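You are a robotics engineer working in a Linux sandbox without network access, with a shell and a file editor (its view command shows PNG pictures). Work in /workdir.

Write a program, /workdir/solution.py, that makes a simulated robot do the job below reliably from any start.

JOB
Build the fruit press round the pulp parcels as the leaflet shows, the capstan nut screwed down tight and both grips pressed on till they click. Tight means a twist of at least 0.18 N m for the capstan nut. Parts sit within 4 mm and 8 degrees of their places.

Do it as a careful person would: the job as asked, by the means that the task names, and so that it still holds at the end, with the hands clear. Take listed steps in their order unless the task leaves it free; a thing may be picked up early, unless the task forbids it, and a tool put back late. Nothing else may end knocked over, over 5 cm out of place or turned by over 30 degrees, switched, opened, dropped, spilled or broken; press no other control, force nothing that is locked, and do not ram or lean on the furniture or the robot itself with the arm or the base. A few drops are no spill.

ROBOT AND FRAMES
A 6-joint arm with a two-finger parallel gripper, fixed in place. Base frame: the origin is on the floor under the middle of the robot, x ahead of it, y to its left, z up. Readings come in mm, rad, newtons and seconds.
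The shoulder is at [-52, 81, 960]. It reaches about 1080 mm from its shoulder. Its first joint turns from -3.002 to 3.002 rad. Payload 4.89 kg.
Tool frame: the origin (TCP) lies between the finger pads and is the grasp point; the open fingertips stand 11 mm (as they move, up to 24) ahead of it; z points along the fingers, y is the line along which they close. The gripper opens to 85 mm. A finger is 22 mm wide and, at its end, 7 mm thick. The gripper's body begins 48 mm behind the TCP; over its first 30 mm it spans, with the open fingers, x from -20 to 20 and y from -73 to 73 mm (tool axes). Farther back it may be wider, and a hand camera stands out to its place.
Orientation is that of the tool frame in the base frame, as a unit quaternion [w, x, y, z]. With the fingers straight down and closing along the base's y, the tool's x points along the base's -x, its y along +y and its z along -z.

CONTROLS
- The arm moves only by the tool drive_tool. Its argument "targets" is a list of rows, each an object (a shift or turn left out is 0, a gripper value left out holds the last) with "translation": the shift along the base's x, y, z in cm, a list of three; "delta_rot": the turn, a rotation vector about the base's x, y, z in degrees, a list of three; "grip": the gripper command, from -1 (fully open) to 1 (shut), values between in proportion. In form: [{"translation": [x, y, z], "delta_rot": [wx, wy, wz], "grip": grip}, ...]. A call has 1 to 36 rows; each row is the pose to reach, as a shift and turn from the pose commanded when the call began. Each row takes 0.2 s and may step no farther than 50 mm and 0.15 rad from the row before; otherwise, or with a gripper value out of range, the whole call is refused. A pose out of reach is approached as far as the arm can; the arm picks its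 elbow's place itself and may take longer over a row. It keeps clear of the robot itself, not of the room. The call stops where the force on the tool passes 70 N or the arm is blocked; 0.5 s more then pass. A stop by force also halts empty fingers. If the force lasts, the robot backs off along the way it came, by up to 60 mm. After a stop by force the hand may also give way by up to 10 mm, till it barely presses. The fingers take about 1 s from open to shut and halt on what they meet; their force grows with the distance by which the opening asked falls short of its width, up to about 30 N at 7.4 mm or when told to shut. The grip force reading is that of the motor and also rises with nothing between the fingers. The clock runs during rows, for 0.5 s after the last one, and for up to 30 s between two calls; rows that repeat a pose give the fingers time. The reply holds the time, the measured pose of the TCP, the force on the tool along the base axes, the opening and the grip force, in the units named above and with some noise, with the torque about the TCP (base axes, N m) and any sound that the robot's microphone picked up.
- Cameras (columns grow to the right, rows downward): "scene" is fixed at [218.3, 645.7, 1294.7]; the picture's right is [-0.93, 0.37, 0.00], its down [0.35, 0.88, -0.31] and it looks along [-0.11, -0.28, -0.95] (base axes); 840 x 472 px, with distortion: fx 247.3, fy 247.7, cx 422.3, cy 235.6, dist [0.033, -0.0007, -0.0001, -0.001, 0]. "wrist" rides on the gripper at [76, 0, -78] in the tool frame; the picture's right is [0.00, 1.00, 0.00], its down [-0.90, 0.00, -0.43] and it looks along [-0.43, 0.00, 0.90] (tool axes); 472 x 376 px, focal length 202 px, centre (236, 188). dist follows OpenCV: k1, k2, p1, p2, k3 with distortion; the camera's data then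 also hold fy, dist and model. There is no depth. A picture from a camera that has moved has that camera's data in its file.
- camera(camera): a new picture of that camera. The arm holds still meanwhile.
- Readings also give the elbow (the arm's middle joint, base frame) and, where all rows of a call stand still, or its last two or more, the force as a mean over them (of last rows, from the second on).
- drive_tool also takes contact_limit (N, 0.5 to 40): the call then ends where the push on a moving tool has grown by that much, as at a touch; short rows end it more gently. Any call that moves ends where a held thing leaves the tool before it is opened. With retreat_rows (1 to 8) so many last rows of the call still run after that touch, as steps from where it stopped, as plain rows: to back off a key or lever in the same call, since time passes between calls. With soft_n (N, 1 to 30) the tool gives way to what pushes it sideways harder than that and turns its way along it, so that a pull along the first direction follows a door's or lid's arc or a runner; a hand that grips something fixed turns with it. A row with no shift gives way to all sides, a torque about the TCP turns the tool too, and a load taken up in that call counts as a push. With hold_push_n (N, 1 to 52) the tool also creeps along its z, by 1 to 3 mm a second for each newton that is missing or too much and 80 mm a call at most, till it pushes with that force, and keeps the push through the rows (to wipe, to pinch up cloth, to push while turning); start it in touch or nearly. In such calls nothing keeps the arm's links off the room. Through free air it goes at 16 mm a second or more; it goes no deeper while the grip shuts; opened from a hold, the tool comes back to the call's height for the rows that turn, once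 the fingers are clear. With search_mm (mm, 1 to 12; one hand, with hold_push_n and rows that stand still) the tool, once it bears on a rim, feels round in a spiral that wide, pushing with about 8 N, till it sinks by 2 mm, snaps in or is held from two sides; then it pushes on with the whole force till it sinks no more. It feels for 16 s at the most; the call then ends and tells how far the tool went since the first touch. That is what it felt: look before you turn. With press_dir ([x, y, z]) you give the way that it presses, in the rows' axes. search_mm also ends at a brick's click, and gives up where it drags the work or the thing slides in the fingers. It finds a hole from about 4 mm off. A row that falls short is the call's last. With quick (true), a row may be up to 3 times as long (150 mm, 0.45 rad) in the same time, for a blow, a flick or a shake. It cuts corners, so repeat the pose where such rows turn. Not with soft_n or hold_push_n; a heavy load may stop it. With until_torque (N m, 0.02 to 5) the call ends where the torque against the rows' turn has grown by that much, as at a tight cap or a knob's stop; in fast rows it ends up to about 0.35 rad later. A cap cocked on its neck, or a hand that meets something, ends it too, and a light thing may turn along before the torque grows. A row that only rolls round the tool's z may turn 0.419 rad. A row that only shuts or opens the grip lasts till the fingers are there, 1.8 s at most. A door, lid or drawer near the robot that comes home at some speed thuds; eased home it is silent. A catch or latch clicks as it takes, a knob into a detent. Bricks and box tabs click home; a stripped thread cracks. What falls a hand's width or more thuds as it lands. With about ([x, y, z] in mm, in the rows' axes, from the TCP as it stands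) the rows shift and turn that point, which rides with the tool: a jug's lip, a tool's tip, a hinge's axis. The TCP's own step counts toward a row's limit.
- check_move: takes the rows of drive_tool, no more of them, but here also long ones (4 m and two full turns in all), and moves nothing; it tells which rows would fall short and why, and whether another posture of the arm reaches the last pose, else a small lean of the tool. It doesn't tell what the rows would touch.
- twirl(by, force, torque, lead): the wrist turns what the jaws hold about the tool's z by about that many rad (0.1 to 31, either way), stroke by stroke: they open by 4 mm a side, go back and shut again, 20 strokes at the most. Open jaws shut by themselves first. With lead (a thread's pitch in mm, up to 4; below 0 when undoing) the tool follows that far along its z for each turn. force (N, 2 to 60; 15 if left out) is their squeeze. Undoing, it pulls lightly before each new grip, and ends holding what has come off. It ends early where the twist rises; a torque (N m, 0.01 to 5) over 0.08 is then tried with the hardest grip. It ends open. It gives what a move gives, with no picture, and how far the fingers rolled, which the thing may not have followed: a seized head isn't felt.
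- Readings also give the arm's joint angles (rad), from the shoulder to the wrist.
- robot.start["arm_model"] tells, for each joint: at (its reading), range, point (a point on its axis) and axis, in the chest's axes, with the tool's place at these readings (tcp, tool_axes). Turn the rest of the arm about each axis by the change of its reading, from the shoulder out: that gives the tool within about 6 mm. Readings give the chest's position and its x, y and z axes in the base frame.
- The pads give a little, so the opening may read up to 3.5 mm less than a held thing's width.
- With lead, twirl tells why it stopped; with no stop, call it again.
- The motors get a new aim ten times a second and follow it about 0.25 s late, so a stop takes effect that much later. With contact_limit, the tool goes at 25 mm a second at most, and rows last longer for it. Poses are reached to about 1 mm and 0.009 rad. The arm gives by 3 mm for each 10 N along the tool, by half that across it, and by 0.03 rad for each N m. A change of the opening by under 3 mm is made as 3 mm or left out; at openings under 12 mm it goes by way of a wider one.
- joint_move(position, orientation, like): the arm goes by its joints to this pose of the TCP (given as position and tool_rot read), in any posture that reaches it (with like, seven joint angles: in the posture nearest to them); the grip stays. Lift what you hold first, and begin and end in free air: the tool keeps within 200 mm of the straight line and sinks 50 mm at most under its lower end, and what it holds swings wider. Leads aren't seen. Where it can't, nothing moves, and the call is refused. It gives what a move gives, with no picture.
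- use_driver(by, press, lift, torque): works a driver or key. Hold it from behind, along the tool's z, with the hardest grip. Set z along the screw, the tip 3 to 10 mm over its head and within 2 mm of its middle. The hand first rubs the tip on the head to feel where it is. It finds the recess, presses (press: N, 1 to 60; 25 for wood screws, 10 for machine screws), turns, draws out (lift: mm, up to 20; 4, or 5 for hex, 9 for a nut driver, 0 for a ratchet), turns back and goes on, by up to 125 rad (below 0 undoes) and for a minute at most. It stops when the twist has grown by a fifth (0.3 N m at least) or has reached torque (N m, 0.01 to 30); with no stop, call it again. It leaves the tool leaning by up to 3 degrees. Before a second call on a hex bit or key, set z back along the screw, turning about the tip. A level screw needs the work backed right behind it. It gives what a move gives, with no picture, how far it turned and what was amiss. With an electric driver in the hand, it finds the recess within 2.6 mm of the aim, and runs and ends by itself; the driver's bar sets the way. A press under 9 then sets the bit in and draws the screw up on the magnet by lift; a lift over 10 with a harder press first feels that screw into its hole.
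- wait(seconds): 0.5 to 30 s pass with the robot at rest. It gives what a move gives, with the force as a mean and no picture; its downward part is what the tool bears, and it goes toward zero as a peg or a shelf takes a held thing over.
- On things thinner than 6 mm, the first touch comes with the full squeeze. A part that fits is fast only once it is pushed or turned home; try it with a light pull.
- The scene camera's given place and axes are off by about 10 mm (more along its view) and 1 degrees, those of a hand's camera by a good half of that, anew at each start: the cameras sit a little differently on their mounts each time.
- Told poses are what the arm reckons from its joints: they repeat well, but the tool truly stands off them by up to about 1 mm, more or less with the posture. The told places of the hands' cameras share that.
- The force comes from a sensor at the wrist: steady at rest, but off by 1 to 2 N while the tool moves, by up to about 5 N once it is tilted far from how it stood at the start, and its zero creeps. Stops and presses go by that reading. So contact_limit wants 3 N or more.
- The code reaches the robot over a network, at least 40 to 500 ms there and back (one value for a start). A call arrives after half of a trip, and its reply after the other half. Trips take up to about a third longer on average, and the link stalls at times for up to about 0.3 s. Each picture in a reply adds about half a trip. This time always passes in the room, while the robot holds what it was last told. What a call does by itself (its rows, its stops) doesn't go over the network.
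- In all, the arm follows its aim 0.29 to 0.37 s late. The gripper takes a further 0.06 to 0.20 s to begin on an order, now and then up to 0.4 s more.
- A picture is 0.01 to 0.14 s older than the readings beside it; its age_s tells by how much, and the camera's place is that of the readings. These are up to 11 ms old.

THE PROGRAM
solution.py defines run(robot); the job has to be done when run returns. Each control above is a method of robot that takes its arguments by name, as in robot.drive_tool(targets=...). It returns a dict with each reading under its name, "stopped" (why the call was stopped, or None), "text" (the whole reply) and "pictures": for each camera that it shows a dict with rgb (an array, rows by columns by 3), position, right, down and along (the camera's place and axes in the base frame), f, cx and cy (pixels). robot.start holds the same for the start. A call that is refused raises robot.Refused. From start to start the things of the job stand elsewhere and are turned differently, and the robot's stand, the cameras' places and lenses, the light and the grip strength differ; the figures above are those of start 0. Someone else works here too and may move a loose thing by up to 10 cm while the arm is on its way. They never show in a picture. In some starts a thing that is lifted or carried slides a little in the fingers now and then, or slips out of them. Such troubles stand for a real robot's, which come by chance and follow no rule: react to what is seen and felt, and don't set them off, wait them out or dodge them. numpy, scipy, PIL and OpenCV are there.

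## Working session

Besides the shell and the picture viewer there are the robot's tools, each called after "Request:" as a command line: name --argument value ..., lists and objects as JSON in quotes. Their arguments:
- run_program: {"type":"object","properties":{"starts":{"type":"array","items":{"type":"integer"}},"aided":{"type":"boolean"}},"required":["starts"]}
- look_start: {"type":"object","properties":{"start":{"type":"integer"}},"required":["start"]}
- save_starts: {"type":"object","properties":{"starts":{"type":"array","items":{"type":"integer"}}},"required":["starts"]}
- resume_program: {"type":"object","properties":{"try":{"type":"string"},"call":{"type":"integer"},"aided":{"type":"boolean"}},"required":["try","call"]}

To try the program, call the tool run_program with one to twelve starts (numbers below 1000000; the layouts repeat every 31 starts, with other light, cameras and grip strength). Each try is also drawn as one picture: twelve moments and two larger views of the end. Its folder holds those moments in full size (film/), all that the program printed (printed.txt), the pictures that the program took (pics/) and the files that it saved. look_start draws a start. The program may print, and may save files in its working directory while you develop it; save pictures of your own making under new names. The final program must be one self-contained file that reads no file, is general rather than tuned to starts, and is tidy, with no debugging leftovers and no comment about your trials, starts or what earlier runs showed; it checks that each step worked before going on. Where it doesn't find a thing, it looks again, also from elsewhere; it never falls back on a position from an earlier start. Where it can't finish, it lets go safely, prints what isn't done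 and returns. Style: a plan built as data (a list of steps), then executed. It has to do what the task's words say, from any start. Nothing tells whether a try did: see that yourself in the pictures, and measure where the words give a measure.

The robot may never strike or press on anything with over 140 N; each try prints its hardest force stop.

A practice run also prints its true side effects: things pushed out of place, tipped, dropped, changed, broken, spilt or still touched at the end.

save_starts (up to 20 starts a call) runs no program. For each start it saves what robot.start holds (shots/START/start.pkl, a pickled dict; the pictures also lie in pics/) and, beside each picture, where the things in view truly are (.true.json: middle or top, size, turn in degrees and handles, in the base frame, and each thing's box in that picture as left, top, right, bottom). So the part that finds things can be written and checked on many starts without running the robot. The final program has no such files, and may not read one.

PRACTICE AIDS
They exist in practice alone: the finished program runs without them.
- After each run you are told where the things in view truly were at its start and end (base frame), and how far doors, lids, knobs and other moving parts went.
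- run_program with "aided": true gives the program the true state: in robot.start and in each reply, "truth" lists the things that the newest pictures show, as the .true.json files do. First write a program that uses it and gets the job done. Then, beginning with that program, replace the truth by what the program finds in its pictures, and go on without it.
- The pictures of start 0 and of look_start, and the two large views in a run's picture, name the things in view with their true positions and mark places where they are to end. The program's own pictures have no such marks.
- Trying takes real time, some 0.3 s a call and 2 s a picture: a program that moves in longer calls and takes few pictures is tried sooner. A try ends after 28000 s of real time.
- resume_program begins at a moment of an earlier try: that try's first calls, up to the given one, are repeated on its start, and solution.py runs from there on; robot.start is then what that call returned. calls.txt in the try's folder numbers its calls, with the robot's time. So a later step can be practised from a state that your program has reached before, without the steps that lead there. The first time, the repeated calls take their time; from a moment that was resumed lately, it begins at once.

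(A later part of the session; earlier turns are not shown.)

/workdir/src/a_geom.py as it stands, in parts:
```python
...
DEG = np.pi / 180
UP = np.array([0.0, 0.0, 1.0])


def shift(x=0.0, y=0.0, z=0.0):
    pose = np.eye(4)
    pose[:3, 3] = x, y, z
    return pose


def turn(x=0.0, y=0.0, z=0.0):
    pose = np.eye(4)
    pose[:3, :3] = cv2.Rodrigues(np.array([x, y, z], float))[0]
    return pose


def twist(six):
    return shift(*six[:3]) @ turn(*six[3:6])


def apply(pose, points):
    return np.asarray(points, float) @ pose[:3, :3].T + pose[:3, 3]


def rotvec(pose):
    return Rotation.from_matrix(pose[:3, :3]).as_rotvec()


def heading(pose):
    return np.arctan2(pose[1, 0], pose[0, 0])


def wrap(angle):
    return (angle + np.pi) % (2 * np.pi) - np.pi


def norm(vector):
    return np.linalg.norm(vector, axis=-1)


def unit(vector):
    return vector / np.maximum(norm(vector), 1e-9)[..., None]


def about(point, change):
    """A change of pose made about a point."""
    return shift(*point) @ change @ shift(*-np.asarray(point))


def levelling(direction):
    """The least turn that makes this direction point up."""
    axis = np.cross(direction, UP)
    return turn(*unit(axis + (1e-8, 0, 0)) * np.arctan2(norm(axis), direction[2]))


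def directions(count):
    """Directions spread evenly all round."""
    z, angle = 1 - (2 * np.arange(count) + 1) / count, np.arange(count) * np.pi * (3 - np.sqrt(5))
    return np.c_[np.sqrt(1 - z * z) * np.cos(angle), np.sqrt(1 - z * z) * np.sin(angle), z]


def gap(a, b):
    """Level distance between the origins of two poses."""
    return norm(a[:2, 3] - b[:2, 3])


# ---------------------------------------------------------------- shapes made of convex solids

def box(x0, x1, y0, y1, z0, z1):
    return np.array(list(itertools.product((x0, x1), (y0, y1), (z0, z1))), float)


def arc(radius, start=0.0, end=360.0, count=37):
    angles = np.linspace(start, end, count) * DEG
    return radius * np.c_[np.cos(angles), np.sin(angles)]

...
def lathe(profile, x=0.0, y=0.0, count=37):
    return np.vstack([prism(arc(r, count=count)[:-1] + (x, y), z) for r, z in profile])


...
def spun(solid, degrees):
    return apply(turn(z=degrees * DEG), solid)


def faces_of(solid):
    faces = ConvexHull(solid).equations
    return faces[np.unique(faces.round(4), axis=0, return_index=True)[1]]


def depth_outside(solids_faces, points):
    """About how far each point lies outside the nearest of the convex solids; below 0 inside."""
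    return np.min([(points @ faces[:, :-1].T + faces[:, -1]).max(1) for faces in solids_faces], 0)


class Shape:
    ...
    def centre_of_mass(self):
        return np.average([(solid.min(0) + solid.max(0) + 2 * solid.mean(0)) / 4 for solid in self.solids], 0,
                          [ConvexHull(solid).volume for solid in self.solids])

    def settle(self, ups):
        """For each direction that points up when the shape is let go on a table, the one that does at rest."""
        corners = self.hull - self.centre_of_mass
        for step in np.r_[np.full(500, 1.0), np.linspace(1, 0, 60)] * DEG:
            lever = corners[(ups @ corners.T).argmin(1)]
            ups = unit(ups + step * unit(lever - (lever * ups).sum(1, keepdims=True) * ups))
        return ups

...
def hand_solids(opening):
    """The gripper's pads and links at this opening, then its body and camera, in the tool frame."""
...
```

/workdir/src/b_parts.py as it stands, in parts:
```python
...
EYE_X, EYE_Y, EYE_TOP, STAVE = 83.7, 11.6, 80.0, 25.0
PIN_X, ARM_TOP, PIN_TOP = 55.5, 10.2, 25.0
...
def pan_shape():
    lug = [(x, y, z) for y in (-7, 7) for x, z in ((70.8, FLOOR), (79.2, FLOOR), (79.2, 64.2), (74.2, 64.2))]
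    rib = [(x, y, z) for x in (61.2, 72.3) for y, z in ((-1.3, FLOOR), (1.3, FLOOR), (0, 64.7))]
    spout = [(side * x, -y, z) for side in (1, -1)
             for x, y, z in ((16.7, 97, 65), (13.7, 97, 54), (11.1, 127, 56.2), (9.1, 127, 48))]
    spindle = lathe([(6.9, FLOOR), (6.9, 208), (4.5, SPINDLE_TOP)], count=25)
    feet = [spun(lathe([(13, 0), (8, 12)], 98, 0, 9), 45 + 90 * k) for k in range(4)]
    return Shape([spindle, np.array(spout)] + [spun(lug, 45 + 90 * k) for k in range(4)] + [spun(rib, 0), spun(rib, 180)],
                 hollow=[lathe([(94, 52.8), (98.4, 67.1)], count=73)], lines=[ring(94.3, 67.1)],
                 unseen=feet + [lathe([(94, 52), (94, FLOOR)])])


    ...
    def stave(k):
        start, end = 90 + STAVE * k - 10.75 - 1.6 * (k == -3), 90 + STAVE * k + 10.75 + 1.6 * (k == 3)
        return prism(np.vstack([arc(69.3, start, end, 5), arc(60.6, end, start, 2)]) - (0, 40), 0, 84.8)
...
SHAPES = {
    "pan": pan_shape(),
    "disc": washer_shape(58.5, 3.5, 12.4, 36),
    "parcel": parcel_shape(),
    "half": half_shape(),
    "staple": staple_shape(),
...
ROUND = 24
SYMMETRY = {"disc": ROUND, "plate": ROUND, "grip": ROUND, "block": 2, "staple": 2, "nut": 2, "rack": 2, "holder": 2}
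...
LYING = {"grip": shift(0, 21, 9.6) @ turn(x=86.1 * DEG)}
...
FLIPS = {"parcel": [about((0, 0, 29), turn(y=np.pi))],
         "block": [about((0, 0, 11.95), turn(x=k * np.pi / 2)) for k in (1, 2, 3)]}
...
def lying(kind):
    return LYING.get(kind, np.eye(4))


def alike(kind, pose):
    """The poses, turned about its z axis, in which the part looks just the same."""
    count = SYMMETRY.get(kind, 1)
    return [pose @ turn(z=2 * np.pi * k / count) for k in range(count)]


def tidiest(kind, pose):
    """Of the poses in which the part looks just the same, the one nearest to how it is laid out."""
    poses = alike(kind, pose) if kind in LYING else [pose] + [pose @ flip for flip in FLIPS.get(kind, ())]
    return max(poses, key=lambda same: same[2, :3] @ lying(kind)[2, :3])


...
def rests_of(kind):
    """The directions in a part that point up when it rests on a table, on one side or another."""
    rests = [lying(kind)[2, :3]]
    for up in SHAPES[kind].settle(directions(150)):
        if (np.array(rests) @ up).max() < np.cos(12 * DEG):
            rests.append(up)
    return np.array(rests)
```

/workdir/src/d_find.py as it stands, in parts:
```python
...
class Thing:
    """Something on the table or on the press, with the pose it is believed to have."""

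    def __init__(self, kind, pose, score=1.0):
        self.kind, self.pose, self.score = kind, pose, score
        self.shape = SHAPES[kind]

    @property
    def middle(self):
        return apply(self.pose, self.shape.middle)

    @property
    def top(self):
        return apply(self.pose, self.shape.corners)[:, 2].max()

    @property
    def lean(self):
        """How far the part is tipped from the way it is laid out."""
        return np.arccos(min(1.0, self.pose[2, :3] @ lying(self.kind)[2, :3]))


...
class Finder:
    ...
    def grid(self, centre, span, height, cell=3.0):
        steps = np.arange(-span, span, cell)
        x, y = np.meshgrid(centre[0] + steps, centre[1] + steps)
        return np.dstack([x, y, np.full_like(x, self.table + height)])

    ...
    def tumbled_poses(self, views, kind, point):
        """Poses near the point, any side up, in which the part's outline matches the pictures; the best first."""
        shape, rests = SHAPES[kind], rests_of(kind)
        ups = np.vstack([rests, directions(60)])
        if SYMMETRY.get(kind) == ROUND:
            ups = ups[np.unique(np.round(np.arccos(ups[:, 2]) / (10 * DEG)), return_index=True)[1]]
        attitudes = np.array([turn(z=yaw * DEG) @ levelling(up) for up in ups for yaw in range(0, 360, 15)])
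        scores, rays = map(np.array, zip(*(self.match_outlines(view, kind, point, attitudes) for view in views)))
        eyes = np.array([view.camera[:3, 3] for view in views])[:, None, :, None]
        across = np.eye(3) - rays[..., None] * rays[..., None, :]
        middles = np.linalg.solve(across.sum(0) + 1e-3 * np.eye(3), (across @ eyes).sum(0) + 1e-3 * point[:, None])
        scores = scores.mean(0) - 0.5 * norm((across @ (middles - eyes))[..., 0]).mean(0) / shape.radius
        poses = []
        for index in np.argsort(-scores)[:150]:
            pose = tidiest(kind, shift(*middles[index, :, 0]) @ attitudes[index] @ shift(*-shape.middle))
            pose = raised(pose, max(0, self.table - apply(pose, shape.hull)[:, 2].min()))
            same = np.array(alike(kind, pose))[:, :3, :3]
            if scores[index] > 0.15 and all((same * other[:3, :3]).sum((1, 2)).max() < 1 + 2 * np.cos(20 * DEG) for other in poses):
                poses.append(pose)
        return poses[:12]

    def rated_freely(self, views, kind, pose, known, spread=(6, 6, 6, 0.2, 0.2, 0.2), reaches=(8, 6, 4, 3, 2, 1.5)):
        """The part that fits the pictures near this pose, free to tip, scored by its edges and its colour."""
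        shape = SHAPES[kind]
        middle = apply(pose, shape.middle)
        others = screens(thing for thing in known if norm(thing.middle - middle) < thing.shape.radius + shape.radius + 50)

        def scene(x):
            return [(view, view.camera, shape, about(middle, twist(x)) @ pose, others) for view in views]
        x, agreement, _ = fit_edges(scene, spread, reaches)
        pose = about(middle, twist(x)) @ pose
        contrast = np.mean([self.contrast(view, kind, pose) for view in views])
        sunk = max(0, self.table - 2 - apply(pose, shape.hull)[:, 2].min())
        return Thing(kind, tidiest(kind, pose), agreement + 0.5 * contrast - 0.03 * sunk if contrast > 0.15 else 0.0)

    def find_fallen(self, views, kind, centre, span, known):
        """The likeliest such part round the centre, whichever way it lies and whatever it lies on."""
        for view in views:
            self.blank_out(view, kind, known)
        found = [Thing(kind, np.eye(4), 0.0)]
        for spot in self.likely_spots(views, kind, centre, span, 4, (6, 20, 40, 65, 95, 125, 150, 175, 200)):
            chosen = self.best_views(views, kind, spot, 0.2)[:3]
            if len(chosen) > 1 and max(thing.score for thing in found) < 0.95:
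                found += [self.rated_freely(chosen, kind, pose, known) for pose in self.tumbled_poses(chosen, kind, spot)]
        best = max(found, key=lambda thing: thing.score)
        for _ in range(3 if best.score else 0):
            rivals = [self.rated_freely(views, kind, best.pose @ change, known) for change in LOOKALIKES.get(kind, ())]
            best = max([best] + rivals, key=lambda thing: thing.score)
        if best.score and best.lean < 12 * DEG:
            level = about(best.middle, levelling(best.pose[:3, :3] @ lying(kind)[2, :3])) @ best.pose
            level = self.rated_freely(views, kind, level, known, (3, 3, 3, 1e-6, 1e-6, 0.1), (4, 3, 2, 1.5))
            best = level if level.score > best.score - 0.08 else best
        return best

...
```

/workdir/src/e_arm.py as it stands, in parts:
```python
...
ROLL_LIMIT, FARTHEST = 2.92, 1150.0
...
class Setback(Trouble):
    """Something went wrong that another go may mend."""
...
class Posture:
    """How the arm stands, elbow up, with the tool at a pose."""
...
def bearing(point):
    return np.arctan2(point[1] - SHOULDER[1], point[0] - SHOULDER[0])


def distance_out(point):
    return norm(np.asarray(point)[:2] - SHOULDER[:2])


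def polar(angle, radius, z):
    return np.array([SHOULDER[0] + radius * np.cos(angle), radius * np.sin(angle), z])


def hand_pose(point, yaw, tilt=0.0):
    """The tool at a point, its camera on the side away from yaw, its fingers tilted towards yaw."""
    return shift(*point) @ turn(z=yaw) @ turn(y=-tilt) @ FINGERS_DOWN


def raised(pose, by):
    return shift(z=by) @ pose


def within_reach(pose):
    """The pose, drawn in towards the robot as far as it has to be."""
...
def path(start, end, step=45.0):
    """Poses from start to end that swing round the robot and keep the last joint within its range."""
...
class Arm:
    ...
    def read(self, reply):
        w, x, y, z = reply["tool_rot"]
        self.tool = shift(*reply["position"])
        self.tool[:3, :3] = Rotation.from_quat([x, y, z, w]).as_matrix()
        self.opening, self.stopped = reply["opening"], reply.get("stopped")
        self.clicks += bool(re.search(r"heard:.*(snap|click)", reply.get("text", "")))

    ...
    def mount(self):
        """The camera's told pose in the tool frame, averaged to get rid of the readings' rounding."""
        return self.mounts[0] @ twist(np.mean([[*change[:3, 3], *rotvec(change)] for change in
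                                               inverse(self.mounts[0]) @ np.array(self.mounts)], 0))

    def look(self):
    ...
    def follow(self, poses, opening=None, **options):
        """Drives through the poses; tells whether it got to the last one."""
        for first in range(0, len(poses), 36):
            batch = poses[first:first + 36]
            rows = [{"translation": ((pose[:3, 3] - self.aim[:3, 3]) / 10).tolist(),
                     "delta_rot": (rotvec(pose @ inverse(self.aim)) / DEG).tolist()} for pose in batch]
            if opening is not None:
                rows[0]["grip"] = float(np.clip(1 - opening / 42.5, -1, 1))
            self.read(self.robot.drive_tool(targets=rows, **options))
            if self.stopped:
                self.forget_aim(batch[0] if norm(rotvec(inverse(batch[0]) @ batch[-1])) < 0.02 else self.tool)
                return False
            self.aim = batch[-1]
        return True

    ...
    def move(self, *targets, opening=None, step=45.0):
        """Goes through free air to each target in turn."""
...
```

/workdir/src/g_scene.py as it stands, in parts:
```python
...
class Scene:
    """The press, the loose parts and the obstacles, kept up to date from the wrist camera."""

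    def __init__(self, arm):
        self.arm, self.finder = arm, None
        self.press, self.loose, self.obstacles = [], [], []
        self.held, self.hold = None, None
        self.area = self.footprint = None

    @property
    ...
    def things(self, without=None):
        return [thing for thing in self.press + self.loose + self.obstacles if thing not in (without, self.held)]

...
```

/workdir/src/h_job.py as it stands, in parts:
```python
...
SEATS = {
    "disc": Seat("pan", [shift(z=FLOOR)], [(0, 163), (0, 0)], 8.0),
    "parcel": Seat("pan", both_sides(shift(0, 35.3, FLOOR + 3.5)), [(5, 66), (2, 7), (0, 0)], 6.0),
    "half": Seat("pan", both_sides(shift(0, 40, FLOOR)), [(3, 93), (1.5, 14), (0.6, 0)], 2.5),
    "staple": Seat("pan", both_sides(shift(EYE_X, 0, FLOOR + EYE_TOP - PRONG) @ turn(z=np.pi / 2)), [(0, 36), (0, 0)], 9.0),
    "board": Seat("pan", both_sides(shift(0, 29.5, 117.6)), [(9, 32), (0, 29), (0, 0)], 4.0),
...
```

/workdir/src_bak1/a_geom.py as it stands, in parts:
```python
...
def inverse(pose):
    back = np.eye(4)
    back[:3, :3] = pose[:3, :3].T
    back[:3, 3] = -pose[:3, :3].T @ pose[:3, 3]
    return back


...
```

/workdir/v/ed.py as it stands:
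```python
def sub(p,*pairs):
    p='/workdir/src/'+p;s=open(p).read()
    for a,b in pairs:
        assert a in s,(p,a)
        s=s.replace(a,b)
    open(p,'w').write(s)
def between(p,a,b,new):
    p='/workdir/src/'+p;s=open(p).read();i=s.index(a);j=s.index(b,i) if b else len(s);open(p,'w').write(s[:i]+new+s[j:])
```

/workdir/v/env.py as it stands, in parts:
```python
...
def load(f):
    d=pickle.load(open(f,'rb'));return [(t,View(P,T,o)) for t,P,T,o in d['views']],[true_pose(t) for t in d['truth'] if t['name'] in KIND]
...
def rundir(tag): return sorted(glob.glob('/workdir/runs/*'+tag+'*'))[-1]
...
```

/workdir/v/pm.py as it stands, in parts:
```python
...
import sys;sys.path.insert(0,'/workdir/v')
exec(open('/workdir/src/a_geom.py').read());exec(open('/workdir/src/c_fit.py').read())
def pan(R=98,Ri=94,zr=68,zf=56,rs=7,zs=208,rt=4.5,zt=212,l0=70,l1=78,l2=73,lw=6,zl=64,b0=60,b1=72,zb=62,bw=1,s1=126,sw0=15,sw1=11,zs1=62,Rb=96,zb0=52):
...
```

View /workdir/v/t.png

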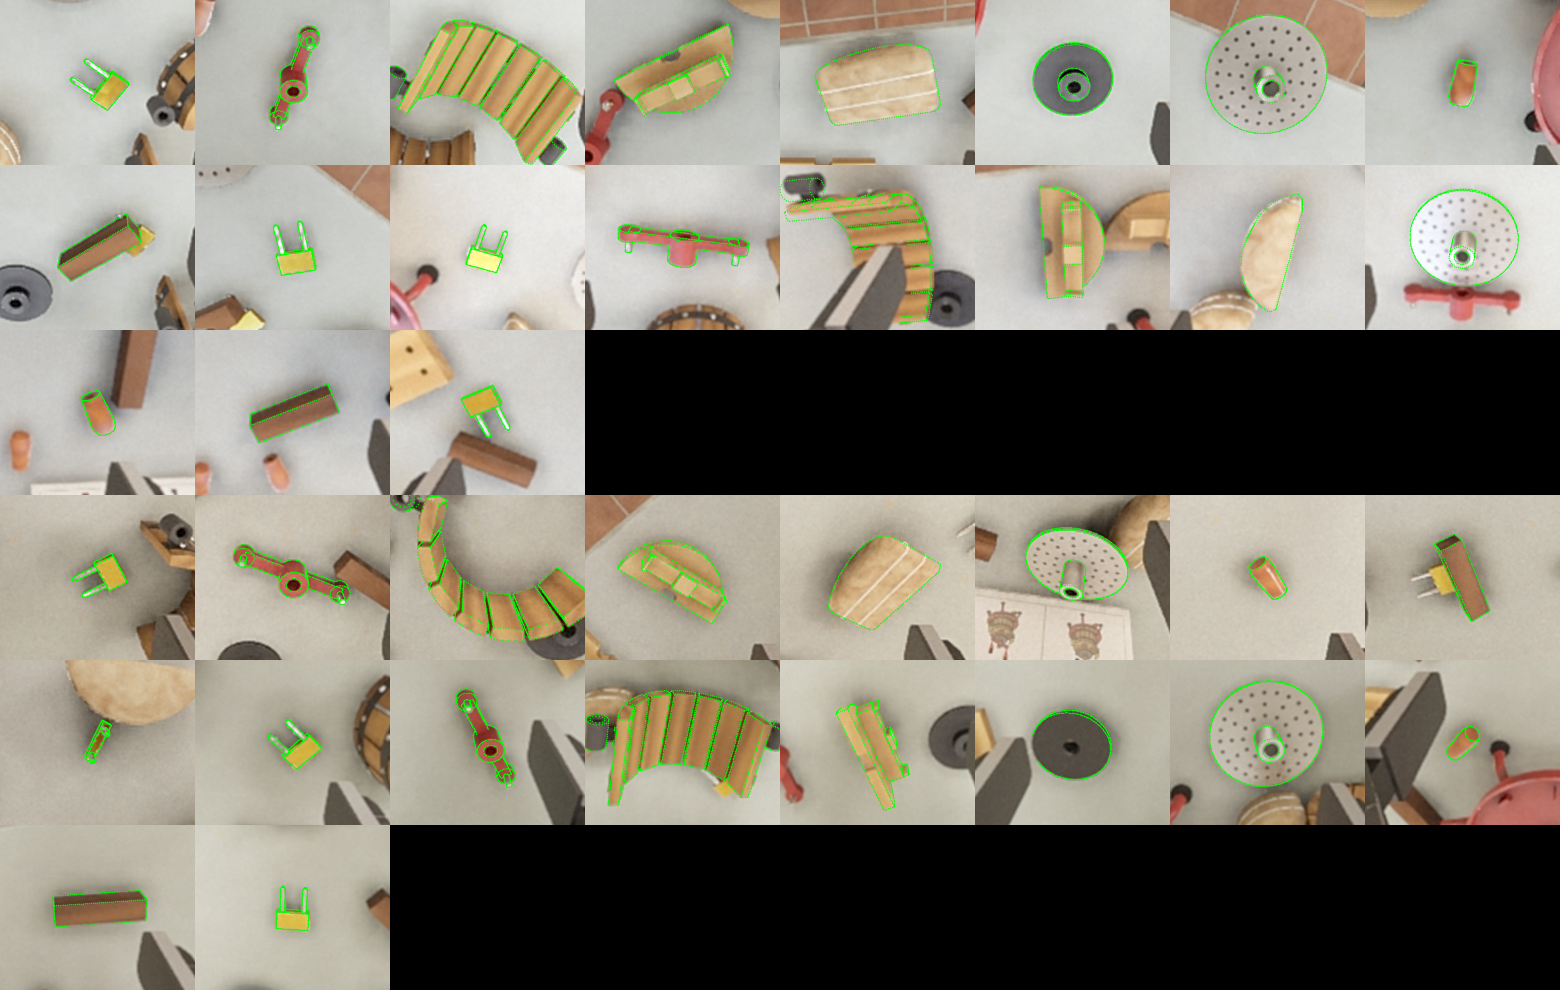

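```bash
cd /workdir && python3 - <<'E'
import sys;sys.path.insert(0,'v')
from ed import *
sub('a_geom.py',('UP = np.array([0.0, 0.0, 1.0])\n','AHEAD, LEFT, UP = np.eye(3)\n'),
('''        return np.average([(solid.min(0) + solid.max(0) + 2 * solid.mean(0)) / 4 for solid in self.solids], 0,
                          [ConvexHull(solid).volume for solid in self.solids])
''','''        grid = np.random.default_rng(0).uniform(self.corners.min(0), self.corners.max(0), (20000, 3))
        return grid[depth_outside(self.faces, grid) < 0].mean(0)
'''),
('''    return norm(a[:2, 3] - b[:2, 3])
''','''    return norm(a[:2, 3] - b[:2, 3])


def near(a, b, distance, angle):
    """Whether two poses differ by less than this distance and this angle."""
    return norm(a[:3, 3] - b[:3, 3]) < distance and (a[:3, :3] * b[:3, :3]).sum() > 1 + 2 * np.cos(angle)


def mean_pose(poses):
    changes = inverse(poses[0]) @ np.array(poses)
    return poses[0] @ twist(np.mean([[*change[:3, 3], *rotvec(change)] for change in changes], 0))
'''))
sub('b_parts.py',('''    feet = [spun(lathe([(13, 0), (8, 12)], 98, 0, 9), 45 + 90 * k) for k in range(4)]
''','''    leg = np.vstack([lathe([(7, 10)], 98, 0, 9), lathe([(8, 52)], 78, 0, 9)])
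    feet = [spun(solid, 45 + 90 * k) for solid in (lathe([(13, 0), (8, 12)], 98, 0, 9), leg) for k in range(4)]
'''))
sub('e_arm.py',('''        return self.mounts[0] @ twist(np.mean([[*change[:3, 3], *rotvec(change)] for change in
                                               inverse(self.mounts[0]) @ np.array(self.mounts)], 0))
''','''        return mean_pose(self.mounts)
'''),
('''            self.read(self.robot.drive_tool(targets=rows, **options))
''','''            try:
                self.read(self.robot.drive_tool(targets=rows, **options))
            except self.robot.Refused as refusal:
                raise Setback(f"a move was refused: {refusal}") from refusal
'''))
sub('d_find.py',('''            same = np.array(alike(kind, pose))[:, :3, :3]
            if scores[index] > 0.15 and all((same * other[:3, :3]).sum((1, 2)).max() < 1 + 2 * np.cos(20 * DEG) for other in poses):
''','''            same = alike(kind, pose)
            if scores[index] > 0.15 and not any(near(one, other, np.inf, 20 * DEG) for one in same for other in poses[:12]):
'''),
('return Thing(kind, tidiest(kind, pose), agreement','return Thing(kind, pose, agreement'),
('''        if best.score and best.lean < 12 * DEG:''','''        best.pose = tidiest(kind, best.pose)
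        if best.score and best.lean < 12 * DEG:'''),
('''        self.shape = SHAPES[kind]

''','''        self.shape, self.place = SHAPES[kind], np.eye(4)

'''),
('''    """Something on the table or on the press, with the pose it is believed to have."""''','''    """Something on the table or on the press, with the pose it is believed to have and the place it was fitted to."""'''))
E
cat > src/f_plan.py <<'E'


# ---------------------------------------------------------------- grasps and free room

def along(*offsets):
    return [(shift(x=x), 0.04 * abs(x)) for x in offsets]


STAVES = {k: shift(y=-40) @ turn(z=STAVE * k * DEG) @ shift(y=64.3) for k in range(-3, 4)}
# Where a part is held: its width there, the lowest and highest level for the pads, and the places with their costs.
HOLDS = {
    "disc": (24.8, 9.0, 36.0, along(0)),
    "parcel": (41.0, 30.0, 58.0, along(0, 12, -12, 24, -24, 27, -27)),
    "half": (10.0, 66.0, 85.0, [(STAVES[k], 1.5 * k * k) for k in range(-2, 3)]),
    "staple": (34.6, 35.5, 50.0, [(turn(z=np.pi / 2), 0.0)]),
    "board": (16.2, 14.0, 30.0, along(0, 12, -12, 24, -24)),
    "block": (24.0, 9.0, 24.0, along(0, 12, -12, 25, -25, 30, -30)),
    "plate": (31.8, 7.7, 18.0, along(0)),
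    "nut": (29.4, 12.7, 28.0, along(0)),
    "grip": (23.4, 3.0, 18.0, [(inverse(LYING["grip"]) @ shift(y=-8) @ turn(z=np.pi / 2), 0.0)]),
}
# Where a part that has fallen can be pinched: a point between the pads, the closing direction and the width.
PINCHES = {
    "disc": [((0, 0, 22), LEFT, 24.8), ((48, 0, 1.75), UP, 3.5)],
    "parcel": [((x, -1, z), LEFT, 41.0) for x in (0, 22, -22) for z in (16, 42)]
    + [((x, y, 29), UP, 58.0) for x, y in ((0, 7), (0, -8), (28, -6), (-28, -6))],
    "half": [(stave[:3, 3] + z * UP, stave[:3, 1], 10.0) for stave in STAVES.values() for z in (10, 42, 75)],
    "staple": [((0, 0, 42), AHEAD, 34.6), ((0, 0, 42), LEFT, 7.2)],
    "board": [((x, 0, 22), LEFT, 16.2) for x in (0, 32, -32)] + [((x, 0, 5.7), LEFT, 56.0) for x in (10, -10)]
    + [((x, y, 5.7), UP, 11.5) for x, y in ((0, 21), (25, -20), (-25, -20), (46, -20), (-46, -20))] + [((0, 0, 17.5), UP, 35.0)],
    "block": [((x, 0, 12), closing, 23.7) for x in (0, 20, -20, 35, -35) for closing in (LEFT, UP)],
    "plate": [((0, 0, 12.5), LEFT, 31.8), ((33, 0, 3), UP, 5.9), ((24, 0, 3), LEFT, 80.0)],
    "nut": [((0, 0, 18), LEFT, 29.4), ((0, 0, 14), UP, 28.0)] + [((x, 0, 5), LEFT, 21.6) for x in (PIN_X, -PIN_X)]
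    + [((x, 0, 5), closing, width) for x in (31, -31) for closing, width in ((LEFT, 13.8), (UP, ARM_TOP))],
    "grip": [((0, 0, 29), LEFT, 23.4), ((0, 0, 20.6), UP, 41.3)],
}
TILTS = (0, 14, -14, 28, -28, 38, -38, 46, -46, 55, -55)
PICK_PLAY, RELEASE_PLAY = 15.0, 8.0
LIFTS = (0, 12, 28, 50, 80, 120)
LEVELS = (22, 45, 75, 105, 145, 185, 230, 290)
STRAIGHT_UP = np.zeros(3)

# A way to handle a part: the hand takes it at source @ grasp, coming from the offset back, and brings it to the target.
Move = namedtuple("Move", "cost thing grasp width source target back", defaults=(np.inf,) + (None,) * 5 + (STRAIGHT_UP,))
# A stroke of the shut fingers along the poses of the way, which leaves a part at about the target.
Push = namedtuple("Push", "cost thing way target")


def cheapest(moves):
    return min(moves, key=lambda move: move.cost, default=Move())


def opened(width, play=PICK_PLAY):
    return min(85.0, width + play)


def tip_at(opening):
    return hand_solids(opening)[0][:, 2].max()


def lowest(tool, opening):
    """The height of the fingertips."""
    return apply(tool, np.vstack(hand_solids(opening)[:2]))[:, 2].min()


@lru_cache(maxsize=None)
def grasps_of(kind):
    """The usual ways to hold a part, each as a cost, a tool pose in the part's frame and a width."""
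    width, low, top, places = HOLDS[kind]
    tip, grasps = tip_at(width), []
    for tilt in TILTS:
        pose = hand_pose((0, 0, 0), 0.0, tilt * DEG)
        pad = apply(pose, [(x, 0, tip - z) for x in range(-11, 12, 2) for z in range(0, 39, 2)])
        lift = (low + 5 if kind == "half" and abs(tilt) > 30 else low) - pad[:, 2].min()
        touching = pad[pad[:, 2] + lift <= top, 0]
        pose = shift(-(touching.min() + touching.max()) / 2, 0, lift) @ pose
        sides = (0,) if kind in SYMMETRY and kind not in LYING else (0, np.pi)
        grasps += [(cost + abs(tilt) / 25 + 0.3 * (tilt < 0), place @ turn(z=side) @ pose, width)
                   for place, cost in places for side in sides]
    return grasps


def pinches_of(thing, table):
    """The ways to pinch a part just as it lies, in the same form."""
    grasps = []
    for pose, (point, closing, width) in itertools.product(alike(thing.kind, thing.pose)[::2], PINCHES[thing.kind]):
        lever = norm(point - thing.shape.centre_of_mass)
        point, closing, tip = apply(pose, point), pose[:3, :3] @ closing, tip_at(width)
        corners = np.vstack([hand_bulk(round(opening)).corners for opening in (width, opened(width))])
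        upward = (UP - closing * closing[2]) / max(0.05, 1 - closing[2] ** 2)
        for side, angle, deep in itertools.product((1, -1), np.arange(0, 360, 15) * DEG, (9, 16)):
            tool = shift(*point) @ inverse(levelling(side * closing)) @ turn(x=np.pi / 2) @ turn(y=angle) @ shift(z=deep - tip)
            tool = shift(*upward * max(0, table + 2.3 - apply(tool, corners)[:, 2].min())) @ tool
            x, _, z = apply(inverse(tool), point)
            inset = min(11 - abs(x), tip - z)
            if tool[2, 2] < -0.25 and inset > -1 and awkwardness(tool) < np.inf:
                grasps.append((max(0, 10 - inset) / 4 + 0.03 * lever, inverse(thing.pose) @ tool, width))
    return grasps


class Bulk:
    """Convex solids in one frame, packed for quick distance checks."""

    def __init__(self, solids):
        faces = [faces_of(solid) for solid in solids]
        self.starts = np.cumsum([0] + [len(some) for some in faces[:-1]])
        self.faces, self.corners = np.vstack(faces), np.vstack(solids)

    def distances(self, points):
        return np.maximum.reduceat(points @ self.faces[:, :3].T + self.faces[:, 3], self.starts, 1).min(0)


@lru_cache(maxsize=None)
def hand_bulk(opening):
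    return Bulk(hand_solids(opening))


@lru_cache(maxsize=None)
def part_bulk(kind):
    return Bulk(SHAPES[kind].solids)


def awkwardness(tool):
    """A cost for the arm's posture at this tool pose, infinite where it can't work there."""
    posture = Posture(tool)
    if not posture.possible or abs(posture.roll) > ROLL_LIMIT - 0.15 or tool[2, 2] > 0.01:
        return np.inf
    slack = min(posture.slack, Posture(raised(tool, 45)).slack)
    if slack < 6:
        return np.inf
    out, aside, _ = turn(z=-bearing(tool[:3, 3]))[:3, :3] @ tool[:3, 2]
    return max(0, 30 - slack) / 15 + 4 * max(0, tool[2, 2] + 0.5) + 3 * max(0, -out) + abs(aside) + abs(posture.roll) / 8


def way_out(pose, back):
    """Poses on the way back by this offset and then up."""
    sideways = [shift(*share * back) @ pose for share in (0, 0.2, 0.45, 0.7) if back.any()]
    return sideways + [raised(shift(*back) @ pose, lift) for lift in LIFTS]


def withdrawal(tool):
    """The offset by which the hand draws back after letting go: level, where a finger lies under the part."""
    return -45 * unit(tool[:3, 2] * (1, 1, 0)) if abs(tool[2, 1]) > 0.35 else STRAIGHT_UP


class Room:
    """The free room above the table, over the area that the parts are spread on."""

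    def __init__(self, table, area, footprint, things):
        self.table, self.area, self.footprint = table, area, footprint
        self.clouds = [apply(thing.pose, thing.shape.skin) for thing in things]
        self.lows, self.highs = (np.array([pick(cloud, 0) for cloud in self.clouds]) for pick in (np.min, np.max))
        self.coarse = np.vstack([cloud[::9] for cloud in self.clouds])

    def gaps(self, pose, bulk):
        """How far each of the bulk's solids stays from the things."""
        corners = apply(pose, bulk.corners)
        low, high = corners.min(0) - 16, corners.max(0) + 16
        close = [self.clouds[i] for i in np.flatnonzero(((self.highs > low) & (self.lows < high)).all(1))]
        points = np.vstack(close + [high])
        points = apply(inverse(pose), points[((points >= low) & (points <= high)).all(1)])
        within = ((points > bulk.corners.min(0) - 16) & (points < bulk.corners.max(0) + 16)).all(1)
        return bulk.distances(np.vstack([points[within], (0, 0, 1000)]))

    def arm_is_clear(self, tool):
        posture = Posture(tool)
        for start, end, radius in posture.links:
            share = np.clip((self.coarse - start) @ (end - start) / ((end - start) @ (end - start)), 0, 1)
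            if (min(norm(self.coarse - start - share[:, None] * (end - start)).min(),
                    start[2] - self.table, end[2] - self.table) < radius + 14
                    or depth_outside([self.area], start[None, :2])[0] > 215):
                return False
        return True

    def crowding(self, tool, opening, least=2.0, back=STRAIGHT_UP):
        """A cost for how near the hand comes to things at this pose and on its way out, infinite where it is too near."""
        bulk, drawn = hand_bulk(round(opening)), shift(*back) @ tool
        heights = apply(tool, bulk.corners)[:, 2] - self.table
        if (heights.min() < least or heights[bulk.corners[:, 2] < -45].min() < 8 or not self.arm_is_clear(tool)
                or (back.any() and not (Posture(drawn).possible and self.arm_is_clear(drawn)))):
            return np.inf
        gaps = np.inf
        for pose in way_out(tool, back):
            gaps = np.minimum(gaps, self.gaps(pose, bulk))
            if gaps[:2].min() < least or gaps[2:].min() < 2 * least:
                return np.inf
        return (np.maximum(0, 12 - gaps) ** 2).sum() / 36

    def easiest(self, poses, grasp, opening, bound=np.inf, least=2.0):
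        """The cost and the part's pose among these at which the grasp is the easiest, the fingers closing level."""
        ranked = [(awkwardness(pose @ grasp), pose) for pose in poses if abs((pose @ grasp)[2, 1]) < 0.12]
        best = (bound, None)
        for cost, pose in sorted(ranked, key=lambda entry: entry[0]):
            if cost < best[0]:
                cost += self.crowding(pose @ grasp, opening, least)
                best = (cost, pose) if cost < best[0] else best
        return best if best[1] is not None else (np.inf, None)

    def route(self, start, goal, bulk, loaded):
        """Poses on a clear way from start to goal; a load stays as low as it can."""
        poses = [start] + path(start, goal, 30)
        bottoms = [apply(pose, bulk.corners)[:, 2].min() - self.table for pose in poses]
        needs = []
        for index, (pose, bottom) in enumerate(zip(poses, bottoms)):
            least = max(bottom, 105) if not loaded else 0 if 0 < index < len(poses) - 1 else bottom
            for level in np.unique(np.maximum(LEVELS, least)):
                lifted = within_reach(raised(pose, level - bottom))
                if self.gaps(lifted, bulk).min() > 14 and (level >= 105 or self.arm_is_clear(lifted)):
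                    break
            needs.append(level)
        levels = [min(max(needs[:index + 2]), max(needs[max(0, index - 1):])) for index in range(len(poses))]
        return [within_reach(raised(pose, level - bottom)) for pose, level, bottom in zip(poses, levels, bottoms)] + [goal]

    def open_points(self, tree):
        """Points on the table within the footprint, the farthest from the tree's points first."""
        points = np.array([polar(angle, radius, 0)[:2] for radius in range(500, 860, 15)
                           for angle in np.arange(-np.pi, np.pi, 15 / radius)])
        points, taken = points[depth_outside([self.footprint], points) < 0], []
        for point in points[np.argsort(-np.minimum(tree.query(points)[0], 35 - depth_outside([self.footprint], points)))]:
            if len(taken) < 14 and all(norm(point - other) > 40 for other in taken):
                taken.append(point)
        return taken

    @cached_property
    def clearings(self):
        """Open points, each with the room round it."""
        tree = cKDTree(self.coarse[:, :2])
        return [(point, tree.query(point)[0]) for point in self.open_points(tree)]

    def free_spots(self, kind, shunned=np.zeros((0, 2))):
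        """Poses for a part on the free table top, the roomiest first."""
        tree, poses = cKDTree(np.vstack([self.coarse[:, :2], shunned])), []
        for point, yaw in itertools.product(self.open_points(tree), np.arange(0, 360, 20) * DEG):
            pose = shift(*point, self.table) @ turn(z=yaw) @ lying(kind)
            outline = apply(pose, SHAPES[kind].points)[:, :2]
            room = tree.query(outline)[0].min()
            if room > 14 and depth_outside([self.footprint], outline).max() < 0:
                poses.append((room, pose))
        return [pose for _, pose in sorted(poses, key=lambda entry: -entry[0])]


# ---------------------------------------------------------------- ways to move a part

def best_transfer(room, thing, targets, grasps):
    """The easiest way to move a part to one of the target poses with a single grasp."""
    best = Move()
    for cost, grasp, width in sorted(grasps, key=lambda entry: entry[0]):
        taking, source = room.easiest(alike(thing.kind, thing.pose), grasp, opened(width), best.cost - cost)
        if source is not None:
            leaving, target = room.easiest(targets or [source], grasp, opened(width, RELEASE_PLAY), best.cost - cost - taking)
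            if target is not None:
                best = Move(cost + taking + leaving, thing, grasp, width, source, target)
    return best


def best_detour(room, thing, grasps, spots, targets=(), onward=()):
    """The easiest way to move a part to one of the spots, from where it can go on to one of the targets, if any."""
    grasps = [entry for entry in grasps if best_transfer(room, thing, None, [entry]).thing]
    onward = [entry for entry in onward if room.easiest(targets, entry[1], opened(entry[2], RELEASE_PLAY))[1] is not None]
    moves = []
    for spot in spots if grasps and (onward or not targets) else ():
        there = best_transfer(room, thing, alike(thing.kind, spot), grasps)
        rest = best_transfer(room, Thing(thing.kind, spot), targets, onward).cost if there.thing and targets else 0
        if there.cost + rest < np.inf:
            moves.append(there._replace(cost=there.cost + rest + gap(spot, thing.pose) / 150))
        if len(moves) == 10:
            break
    return cheapest(moves)


@lru_cache(maxsize=None)
def tipping(kind):
    """Directions in a part that may point up when it is let go, with how far it then leans at rest, and costs."""
    ups = np.vstack([rests_of(kind), directions(1500)])
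    rests = SHAPES[kind].settle(ups)
    leans = np.min([np.abs(np.arccos(np.clip(rests @ flip[2, :3], -1, 1)) - np.arccos(lying(kind)[2, 2]))
                    for flip in [np.eye(4)] + FLIPS.get(kind, [])], 0)
    margins = np.arccos(np.where(leans > leans[:, None] + 0.5, ups @ ups.T, -1).max(1).clip(-1, 1))
    costs = 9 * leans + 3 * norm(ups - rests) + 12 * np.maximum(0, 0.5 - margins)
    return ups[margins > 0.14], leans[margins > 0.14], costs[margins > 0.14]


def best_attitude(kind, grasp, width):
    """How to hold a part over the table so that it drops nearest to upright: a cost, its lean at rest and its pose."""
    ups, leans, costs = tipping(kind)
    hand = hand_bulk(round(opened(width, RELEASE_PLAY))).corners
    floors = (apply(grasp, hand) @ ups.T - np.where(hand[:, 2:] < -45, 9, 3.5)).min(0)
    bottoms = (SHAPES[kind].hull @ ups.T).min(0)
    drops, closing, pointing = np.maximum(0, bottoms - floors), ups @ grasp[:3, 1], ups @ grasp[:3, 2]
    costs = costs + drops * (0.2 + 0.5 * np.abs(closing)) + 2 * np.abs(closing) + 4 * np.maximum(0, pointing + 0.6)
    costs[(pointing > -0.3) | (drops > 30)] = np.inf
    best = costs.argmin()
    x, y, _ = apply(levelling(ups[best]), SHAPES[kind].middle)
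    return costs[best], leans[best], shift(-x, -y, -min(bottoms[best], floors[best])) @ levelling(ups[best])


def best_release(room, thing, grasp, width):
    """A cost and the pose in which to let a part go; one that can't be stood up better is turned round instead."""
    cost, lean, attitude = best_attitude(thing.kind, grasp, width)
    ranked = []
    for (point, free), yaw in itertools.product(room.clearings[:10], np.arange(0, 360, 20) * DEG):
        pose = shift(*point, room.table) @ turn(z=yaw) @ attitude
        turned = heading(pose @ inverse(thing.pose)) - bearing(point) + bearing(thing.middle)
        ranked.append((awkwardness(pose @ grasp) + max(0, thing.shape.radius + 30 - free) / 8 + gap(pose, thing.pose) / 250
                       + (lean > max(0.5, thing.lean - 0.5)) * 2 * (1 + np.cos(turned)), pose))
    for effort, pose in sorted(ranked, key=lambda entry: entry[0]) if cost < np.inf else ():
        if effort < np.inf and room.gaps(pose, part_bulk(thing.kind)).min() > 8:
            effort += room.crowding(pose @ grasp, opened(width, RELEASE_PLAY), back=withdrawal(pose @ grasp))
            if effort < np.inf:
                return cost + effort, pose
    return np.inf, None


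def best_pinch(room, crowded, thing, pinches, targets=()):
    """The easiest way to get a fallen part to one of the targets, or else to stand it up on the table.

    The crowded room is the same room with the part in it.
    """
    ranked, moves = [], []
    for cost, grasp, width in pinches:
        cost += awkwardness(thing.pose @ grasp)
        leaving = min(awkwardness(pose @ grasp) for pose in targets) if targets else best_attitude(thing.kind, grasp, width)[0]
        ranked.append((cost + leaving, cost, grasp, width))
    for _, cost, grasp, width in sorted((entry for entry in ranked if entry[0] < np.inf), key=lambda entry: entry[0]):
        tool = thing.pose @ grasp
        for back in (STRAIGHT_UP, -45 * tool[:3, 2], 4 * UP - 90 * unit(tool[:3, 2] * (1, 1, 0))):
            taking = crowded.crowding(tool, opened(width), 1.5, back)
            if taking < np.inf and all(room.gaps(pose, part_bulk(thing.kind)).min() > -4 for pose in way_out(thing.pose, back)):
                leaving, target = (room.easiest(targets, grasp, opened(width, RELEASE_PLAY)) if targets
                                   else best_release(room, thing, grasp, width))
                if target is not None:
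                    moves.append(Move(cost + taking + leaving, thing, grasp, width, thing.pose, target, back))
                break
        if len(moves) == 8:
            break
    return cheapest(moves)


def best_push(room, crowded, thing):
    """The easiest stroke that swings a long part round till it points at the robot."""
    middle = thing.middle * (1, 1, 0)
    outline = apply(thing.pose, thing.shape.hull) * (1, 1, 0) - middle
    length = np.linalg.svd(outline, full_matrices=False)[2][0]
    swing = np.clip(wrap(2 * (bearing(middle) - np.arctan2(length[1], length[0]))) / 2, -50 * DEG, 50 * DEG)
    pushes = []
    for end, aside, tilt in itertools.product((1, -1), np.array([0, 15, -15, 30, -30]) * DEG, np.array([28, 38, 46]) * DEG):
        lever = 0.65 * end * length * np.abs(outline @ length).max()
        onward = np.sign(swing) * np.cross(UP, unit(lever))
        yaw = np.arctan2(onward[1], onward[0]) - swing / 2 + aside
        tool = shift(*middle + lever) @ hand_pose((0, 0, 0), yaw, tilt) @ shift(z=-tip_at(0))
        tool = raised(tool, room.table + 4 - lowest(tool, 0))
        starts = (shift(*-offset * onward) @ tool for offset in range(10, 70, 2))
        start = next((pose for pose in starts if crowded.gaps(pose, hand_bulk(0)).min() > 7), None)
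        if start is not None and abs(swing) > 12 * DEG:
            swings = [about(middle - 0.6 * lever, turn(z=share * swing)) for share in np.linspace(0, 1, 13)]
            way = [start] + [change @ shift(*7 * onward) @ start for change in swings]
            cost = sum(awkwardness(pose) + room.crowding(pose, 0) for pose in (start, way[-1])) + crowded.crowding(start, 0)
            if cost < np.inf:
                pushes.append(Push(cost, thing, way, swings[-1] @ thing.pose))
    return cheapest(pushes)
E
cd v; cat > t10.py <<'E'
from env import *
# offline planner test on tossed poses
import random
def scene_of(tag):
    st=pickle.load(open(rundir(tag)+'/state/01.pkl','rb'));th=[Thing(*t) for k in('press','loose','obstacles') for t in st[k]]
    return st,th
rng=np.random.default_rng(int(sys.argv[2]))
st,th=scene_of(sys.argv[1])
mk=lambda L:Room(st['table'],st['area'],st['footprint'],L)
order=['disc','parcel','half','staple','board','block','plate','nut','grip']
for kind in sys.argv[3:] or order:
    rest=[t for t in th if t.kind not in order[:order.index(kind)]]
    rest.remove([t for t in rest if t.kind==kind][0]);room=mk(rest)
    ups=rests_of(kind);ups=ups[np.unique((np.arccos(ups[:,2].clip(-1,1))/.3).round()*10+(0 if SYMMETRY.get(kind)==ROUND else np.sign(ups[:,1].round(1))),return_index=True)[1]]
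    for up in ups:
        if (SHAPES[kind].settle(unit(up+rng.normal(0,.05,(8,3))))@up).min()<.97 and SYMMETRY.get(kind)!=ROUND: continue
        p=room.clearings[rng.integers(4)][0];T=turn(z=rng.uniform(0,6.3))@levelling(up);T=shift(*p-apply(T,SHAPES[kind].middle)[:2],st['table']-apply(T,SHAPES[kind].hull)[:,2].min())@T
        t=Thing(kind,tidiest(kind,T));s='%s up %s r %.0f:'%(kind,up.round(1),distance_out(t.middle))
        for k in range(4):
            if t.lean<.1: break
            t0=time.time();P=pinches_of(t,st['table']);m=Move()
            if kind=='staple': m=best_pinch(room,mk(rest+[t]),t,P,[q for pl in SEATS[kind].places for q in alike(kind,th[0].pose@pl)])
            if m.thing: s+=' DIRECT c%.0f w%.0f tilt %.0f->%.0f'%(m.cost,m.width,np.arccos(-(m.source@m.grasp)[2,2])/DEG,np.arccos(-(m.target@m.grasp)[2,2])/DEG);break
            m=best_pinch(room,mk(rest+[t]),t,P)
            if not m.thing: s+=' NONE(%d)'%len(P);break
            u0=m.target[2,:3];r=SHAPES[kind].settle(u0[None])[0];A,B=m.source@m.grasp,m.target@m.grasp
            s+=' | c%.0f w%.0f back%.0f tilt %.0f->%.0f cl %.1f fall %.0f drop %.0f'%(m.cost,m.width,norm(m.back),np.arccos(-A[2,2])/DEG,np.arccos(-B[2,2])/DEG,B[2,1],np.arccos(min(1,u0@r))/DEG,apply(m.target,t.shape.hull)[:,2].min()-st['table'])
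            T=about(apply(m.target,t.shape.middle),levelling(m.target[:3,:3]@r))@m.target;T=raised(T,st['table']-apply(T,t.shape.hull)[:,2].min());t=Thing(kind,tidiest(kind,T));s+=' lean %.0f %.0fs'%(t.lean/DEG,time.time()-t0)
        print(s,flush=True)
E
export OMP_NUM_THREADS=1 OPENBLAS_NUM_THREADS=1; timeout 550 python3 t10.py 025_start3 1 > o1 2>&1 & timeout 550 python3 t10.py 025_start20 2 > o2 2>&1; wait; cat o1 o2
```

```text
disc up [0. 0. 1.] r 740:
disc up [ 0.1  0.6 -0.8] r 710: | c7 w4 back45 tilt 56->54 cl -0.8 fall 36 drop 0 lean 0 2s
disc up [-0.  0. -1.] r 665: NONE(352)
parcel up [0. 0. 1.] r 830:
parcel up [-0.1 -1.   0. ] r 695: | c10 w58 back0 tilt 39->68 cl -0.9 fall 27 drop -0 lean 0 3s
parcel up [-0.  1.  0.] r 695: | c9 w58 back0 tilt 51->65 cl -0.9 fall 31 drop -0 lean 0 2s
parcel up [ 0. -0. -1.] r 830:
half up [0. 0. 1.] r 740:
half up [-0.1 -1.   0. ] r 845: | c9 w10 back45 tilt 30->55 cl -0.0 fall 8 drop 1 lean 0 2s
half up [ 0.  1. -0.] r 845: NONE(229)
half up [ 0. -0. -1.] r 695: | c21 w10 back0 tilt 43->48 cl -0.2 fall 0 drop 0 lean 90 1s | c8 w10 back45 tilt 30->55 cl 0.1 fall 10 drop -0 lean 0 1s
staple up [ 0. -1.  0.] r 845: | c18 w35 back0 tilt 2->2 cl -0.0 fall 0 drop 0 lean 90 0s DIRECT c5 w35 tilt 30->60
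staple up [-1. -0. -0.] r 845: DIRECT c4 w7 tilt 11->79
staple up [0. 1. 0.] r 845: DIRECT c6 w35 tilt 19->71
staple up [-0.  0. -1.] r 845: | c18 w7 back0 tilt 44->46 cl -0.0 fall 0 drop 0 lean 90 0s | c17 w7 back0 tilt 5->5 cl -0.0 fall 0 drop 1 lean 90 0s DIRECT c2 w7 tilt 30->60
board up [0. 0. 1.] r 845:
board up [-0.  -0.8 -0.7] r 845: | c9 w12 back45 tilt 44->53 cl 0.8 fall 37 drop -0 lean 0 1s
board up [ 0.   0.8 -0.6] r 845: NONE(6)
board up [ 0.  0. -1.] r 800: | c10 w56 back0 tilt 58->65 cl -0.1 fall 57 drop -0 lean 0 1s
block up [0. 0. 1.] r 800:
block up [-0. -1.  0.] r 845:
block up [-1. -0. -0.] r 845: | c3 w24 back0 tilt 52->31 cl 0.0 fall 7 drop -0 lean 0 1s
block up [0. 1. 0.] r 845:
block up [-0.  0. -1.] r 800:
plate up [0. 0. 1.] r 845:
plate up [ 0.2  1.  -0. ] r 845: | c7 w80 back0 tilt 14->51 cl -0.0 fall 31 drop -0 lean 0 1s
plate up [ 0. -0. -1.] r 845: | c14 w80 back0 tilt 48->66 cl -0.1 fall 66 drop -0 lean 0 1s
nut up [0. 0. 1.] r 845:
nut up [ 0.1 -1.   0. ] r 845: | c6 w28 back0 tilt 23->61 cl 0.9 fall 29 drop -0 lean 0 1s
nut up [0.1 1.  0. ] r 845: | c6 w28 back0 tilt 2->62 cl -0.8 fall 32 drop 0 lean 0 0s
nut up [ 0.  0. -1.] r 845: | c12 w29 back0 tilt 55->65 cl -0.0 fall 60 drop 0 lean 0 0s
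grip up [-0.  0.  1.] r 845: | c3 w23 back0 tilt 44->30 cl 0.1 fall 14 drop -0 lean 7 1s | c3 w41 back0 tilt 6->13 cl -0.0 fall 4 drop 0 lean 7 1s | c3 w41 back0 tilt 7->10 cl -0.0 fall 3 drop 0 lean 7 1s | c3 w41 back0 tilt 9->9 cl 0.0 fall 3 drop 0 lean 7 1s
grip up [0.  1.  0.1] r 845:
grip up [-0. -0. -1.] r 800: | c5 w23 back0 tilt 27->49 cl -0.0 fall 20 drop 4 lean 7 1s | c3 w41 back0 tilt 4->1 cl 0.0 fall 3 drop 0 lean 7 1s | c3 w41 back0 tilt 4->1 cl 0.0 fall 3 drop 0 lean 7 1s | c3 w41 back0 tilt 4->1 cl 0.0 fall 3 drop 0 lean 7 1s
disc up [0. 0. 1.] r 560:
disc up [ 0.1  0.6 -0.8] r 605: | c7 w4 back45 tilt 60->54 cl 0.8 fall 37 drop 0 lean 0 2s
disc up [-0.  0. -1.] r 815: NONE(284)
parcel up [0. 0. 1.] r 800:
parcel up [-0.1 -1.   0. ] r 605: | c10 w58 back0 tilt 38->68 cl -0.9 fall 30 drop 0 lean 0 1s
parcel up [-0.  1.  0.] r 800: | c12 w58 back0 tilt 20->72 cl 0.8 fall 34 drop 0 lean 0 1s
parcel up [ 0. -0. -1.] r 590:
half up [0. 0. 1.] r 770:
half up [-0.1 -1.   0. ] r 830: | c8 w10 back45 tilt 24->61 cl -0.0 fall 8 drop -0 lean 0 2s
half up [ 0.  1. -0.] r 815: NONE(232)
half up [ 0. -0. -1.] r 815: | c21 w10 back0 tilt 39->51 cl 0.2 fall 3 drop -0 lean 90 1s | c10 w10 back45 tilt 22->55 cl -0.1 fall 17 drop 0 lean 0 1s
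staple up [ 0. -1.  0.] r 800: | c18 w35 back0 tilt 2->2 cl 0.0 fall 0 drop 0 lean 90 0s DIRECT c7 w35 tilt 15->75
staple up [-1. -0. -0.] r 800: DIRECT c4 w7 tilt 13->77
staple up [0. 1. 0.] r 800: DIRECT c6 w35 tilt 20->70
staple up [-0.  0. -1.] r 800: | c18 w7 back0 tilt 52->38 cl 0.0 fall 0 drop 0 lean 90 0s | c17 w7 back0 tilt 5->5 cl 0.0 fall 0 drop 1 lean 90 0s DIRECT c3 w7 tilt 40->50
board up [0. 0. 1.] r 740:
board up [-0.  -0.8 -0.7] r 800: NONE(0)
board up [ 0.   0.8 -0.6] r 770: | c9 w12 back45 tilt 41->54 cl -0.8 fall 37 drop 0 lean 0 0s
board up [ 0.  0. -1.] r 770: | c10 w56 back0 tilt 64->65 cl 0.1 fall 52 drop -0 lean 0 1s
block up [0. 0. 1.] r 740:
block up [-0. -1.  0.] r 800:
block up [-1. -0. -0.] r 770: | c3 w24 back0 tilt 58->25 cl 0.0 fall 6 drop 0 lean 0 1s
block up [0. 1. 0.] r 740:
block up [-0.  0. -1.] r 800:
plate up [0. 0. 1.] r 740:
plate up [ 0.2  1.  -0. ] r 740: | c7 w80 back0 tilt 29->53 cl 0.0 fall 15 drop 0 lean 0 2s
plate up [ 0. -0. -1.] r 800: | c13 w80 back0 tilt 55->64 cl 0.1 fall 61 drop 0 lean 0 1s
nut up [0. 0. 1.] r 740:
nut up [ 0.1 -1.   0. ] r 800: | c7 w28 back0 tilt 22->61 cl 0.9 fall 29 drop -0 lean 0 1s
nut up [0.1 1.  0. ] r 800: | c6 w28 back0 tilt 7->60 cl 0.8 fall 32 drop 0 lean 0 1s
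nut up [ 0.  0. -1.] r 770: | c12 w22 back0 tilt 45->72 cl -0.1 fall 63 drop -0 lean 0 0s
grip up [-0.  0.  1.] r 800: | c3 w23 back0 tilt 41->31 cl 0.0 fall 16 drop 0 lean 7 1s | c3 w41 back0 tilt 9->7 cl -0.0 fall 3 drop 0 lean 7 1s | c3 w41 back0 tilt 9->8 cl -0.0 fall 3 drop 0 lean 7 1s | c3 w41 back0 tilt 9->8 cl -0.0 fall 3 drop 0 lean 7 1s
grip up [0.  1.  0.1] r 740:
grip up [-0. -0. -1.] r 800: | c4 w23 back0 tilt 58->48 cl -0.0 fall 13 drop 2 lean 7 1s | c3 w41 back0 tilt 8->8 cl 0.0 fall 3 drop 0 lean 7 1s | c3 w41 back0 tilt 9->9 cl 0.0 fall 3 drop 0 lean 7 1s | c3 w41 back0 tilt 9->9 cl 0.0 fall 3 drop 0 lean 7 1s
```

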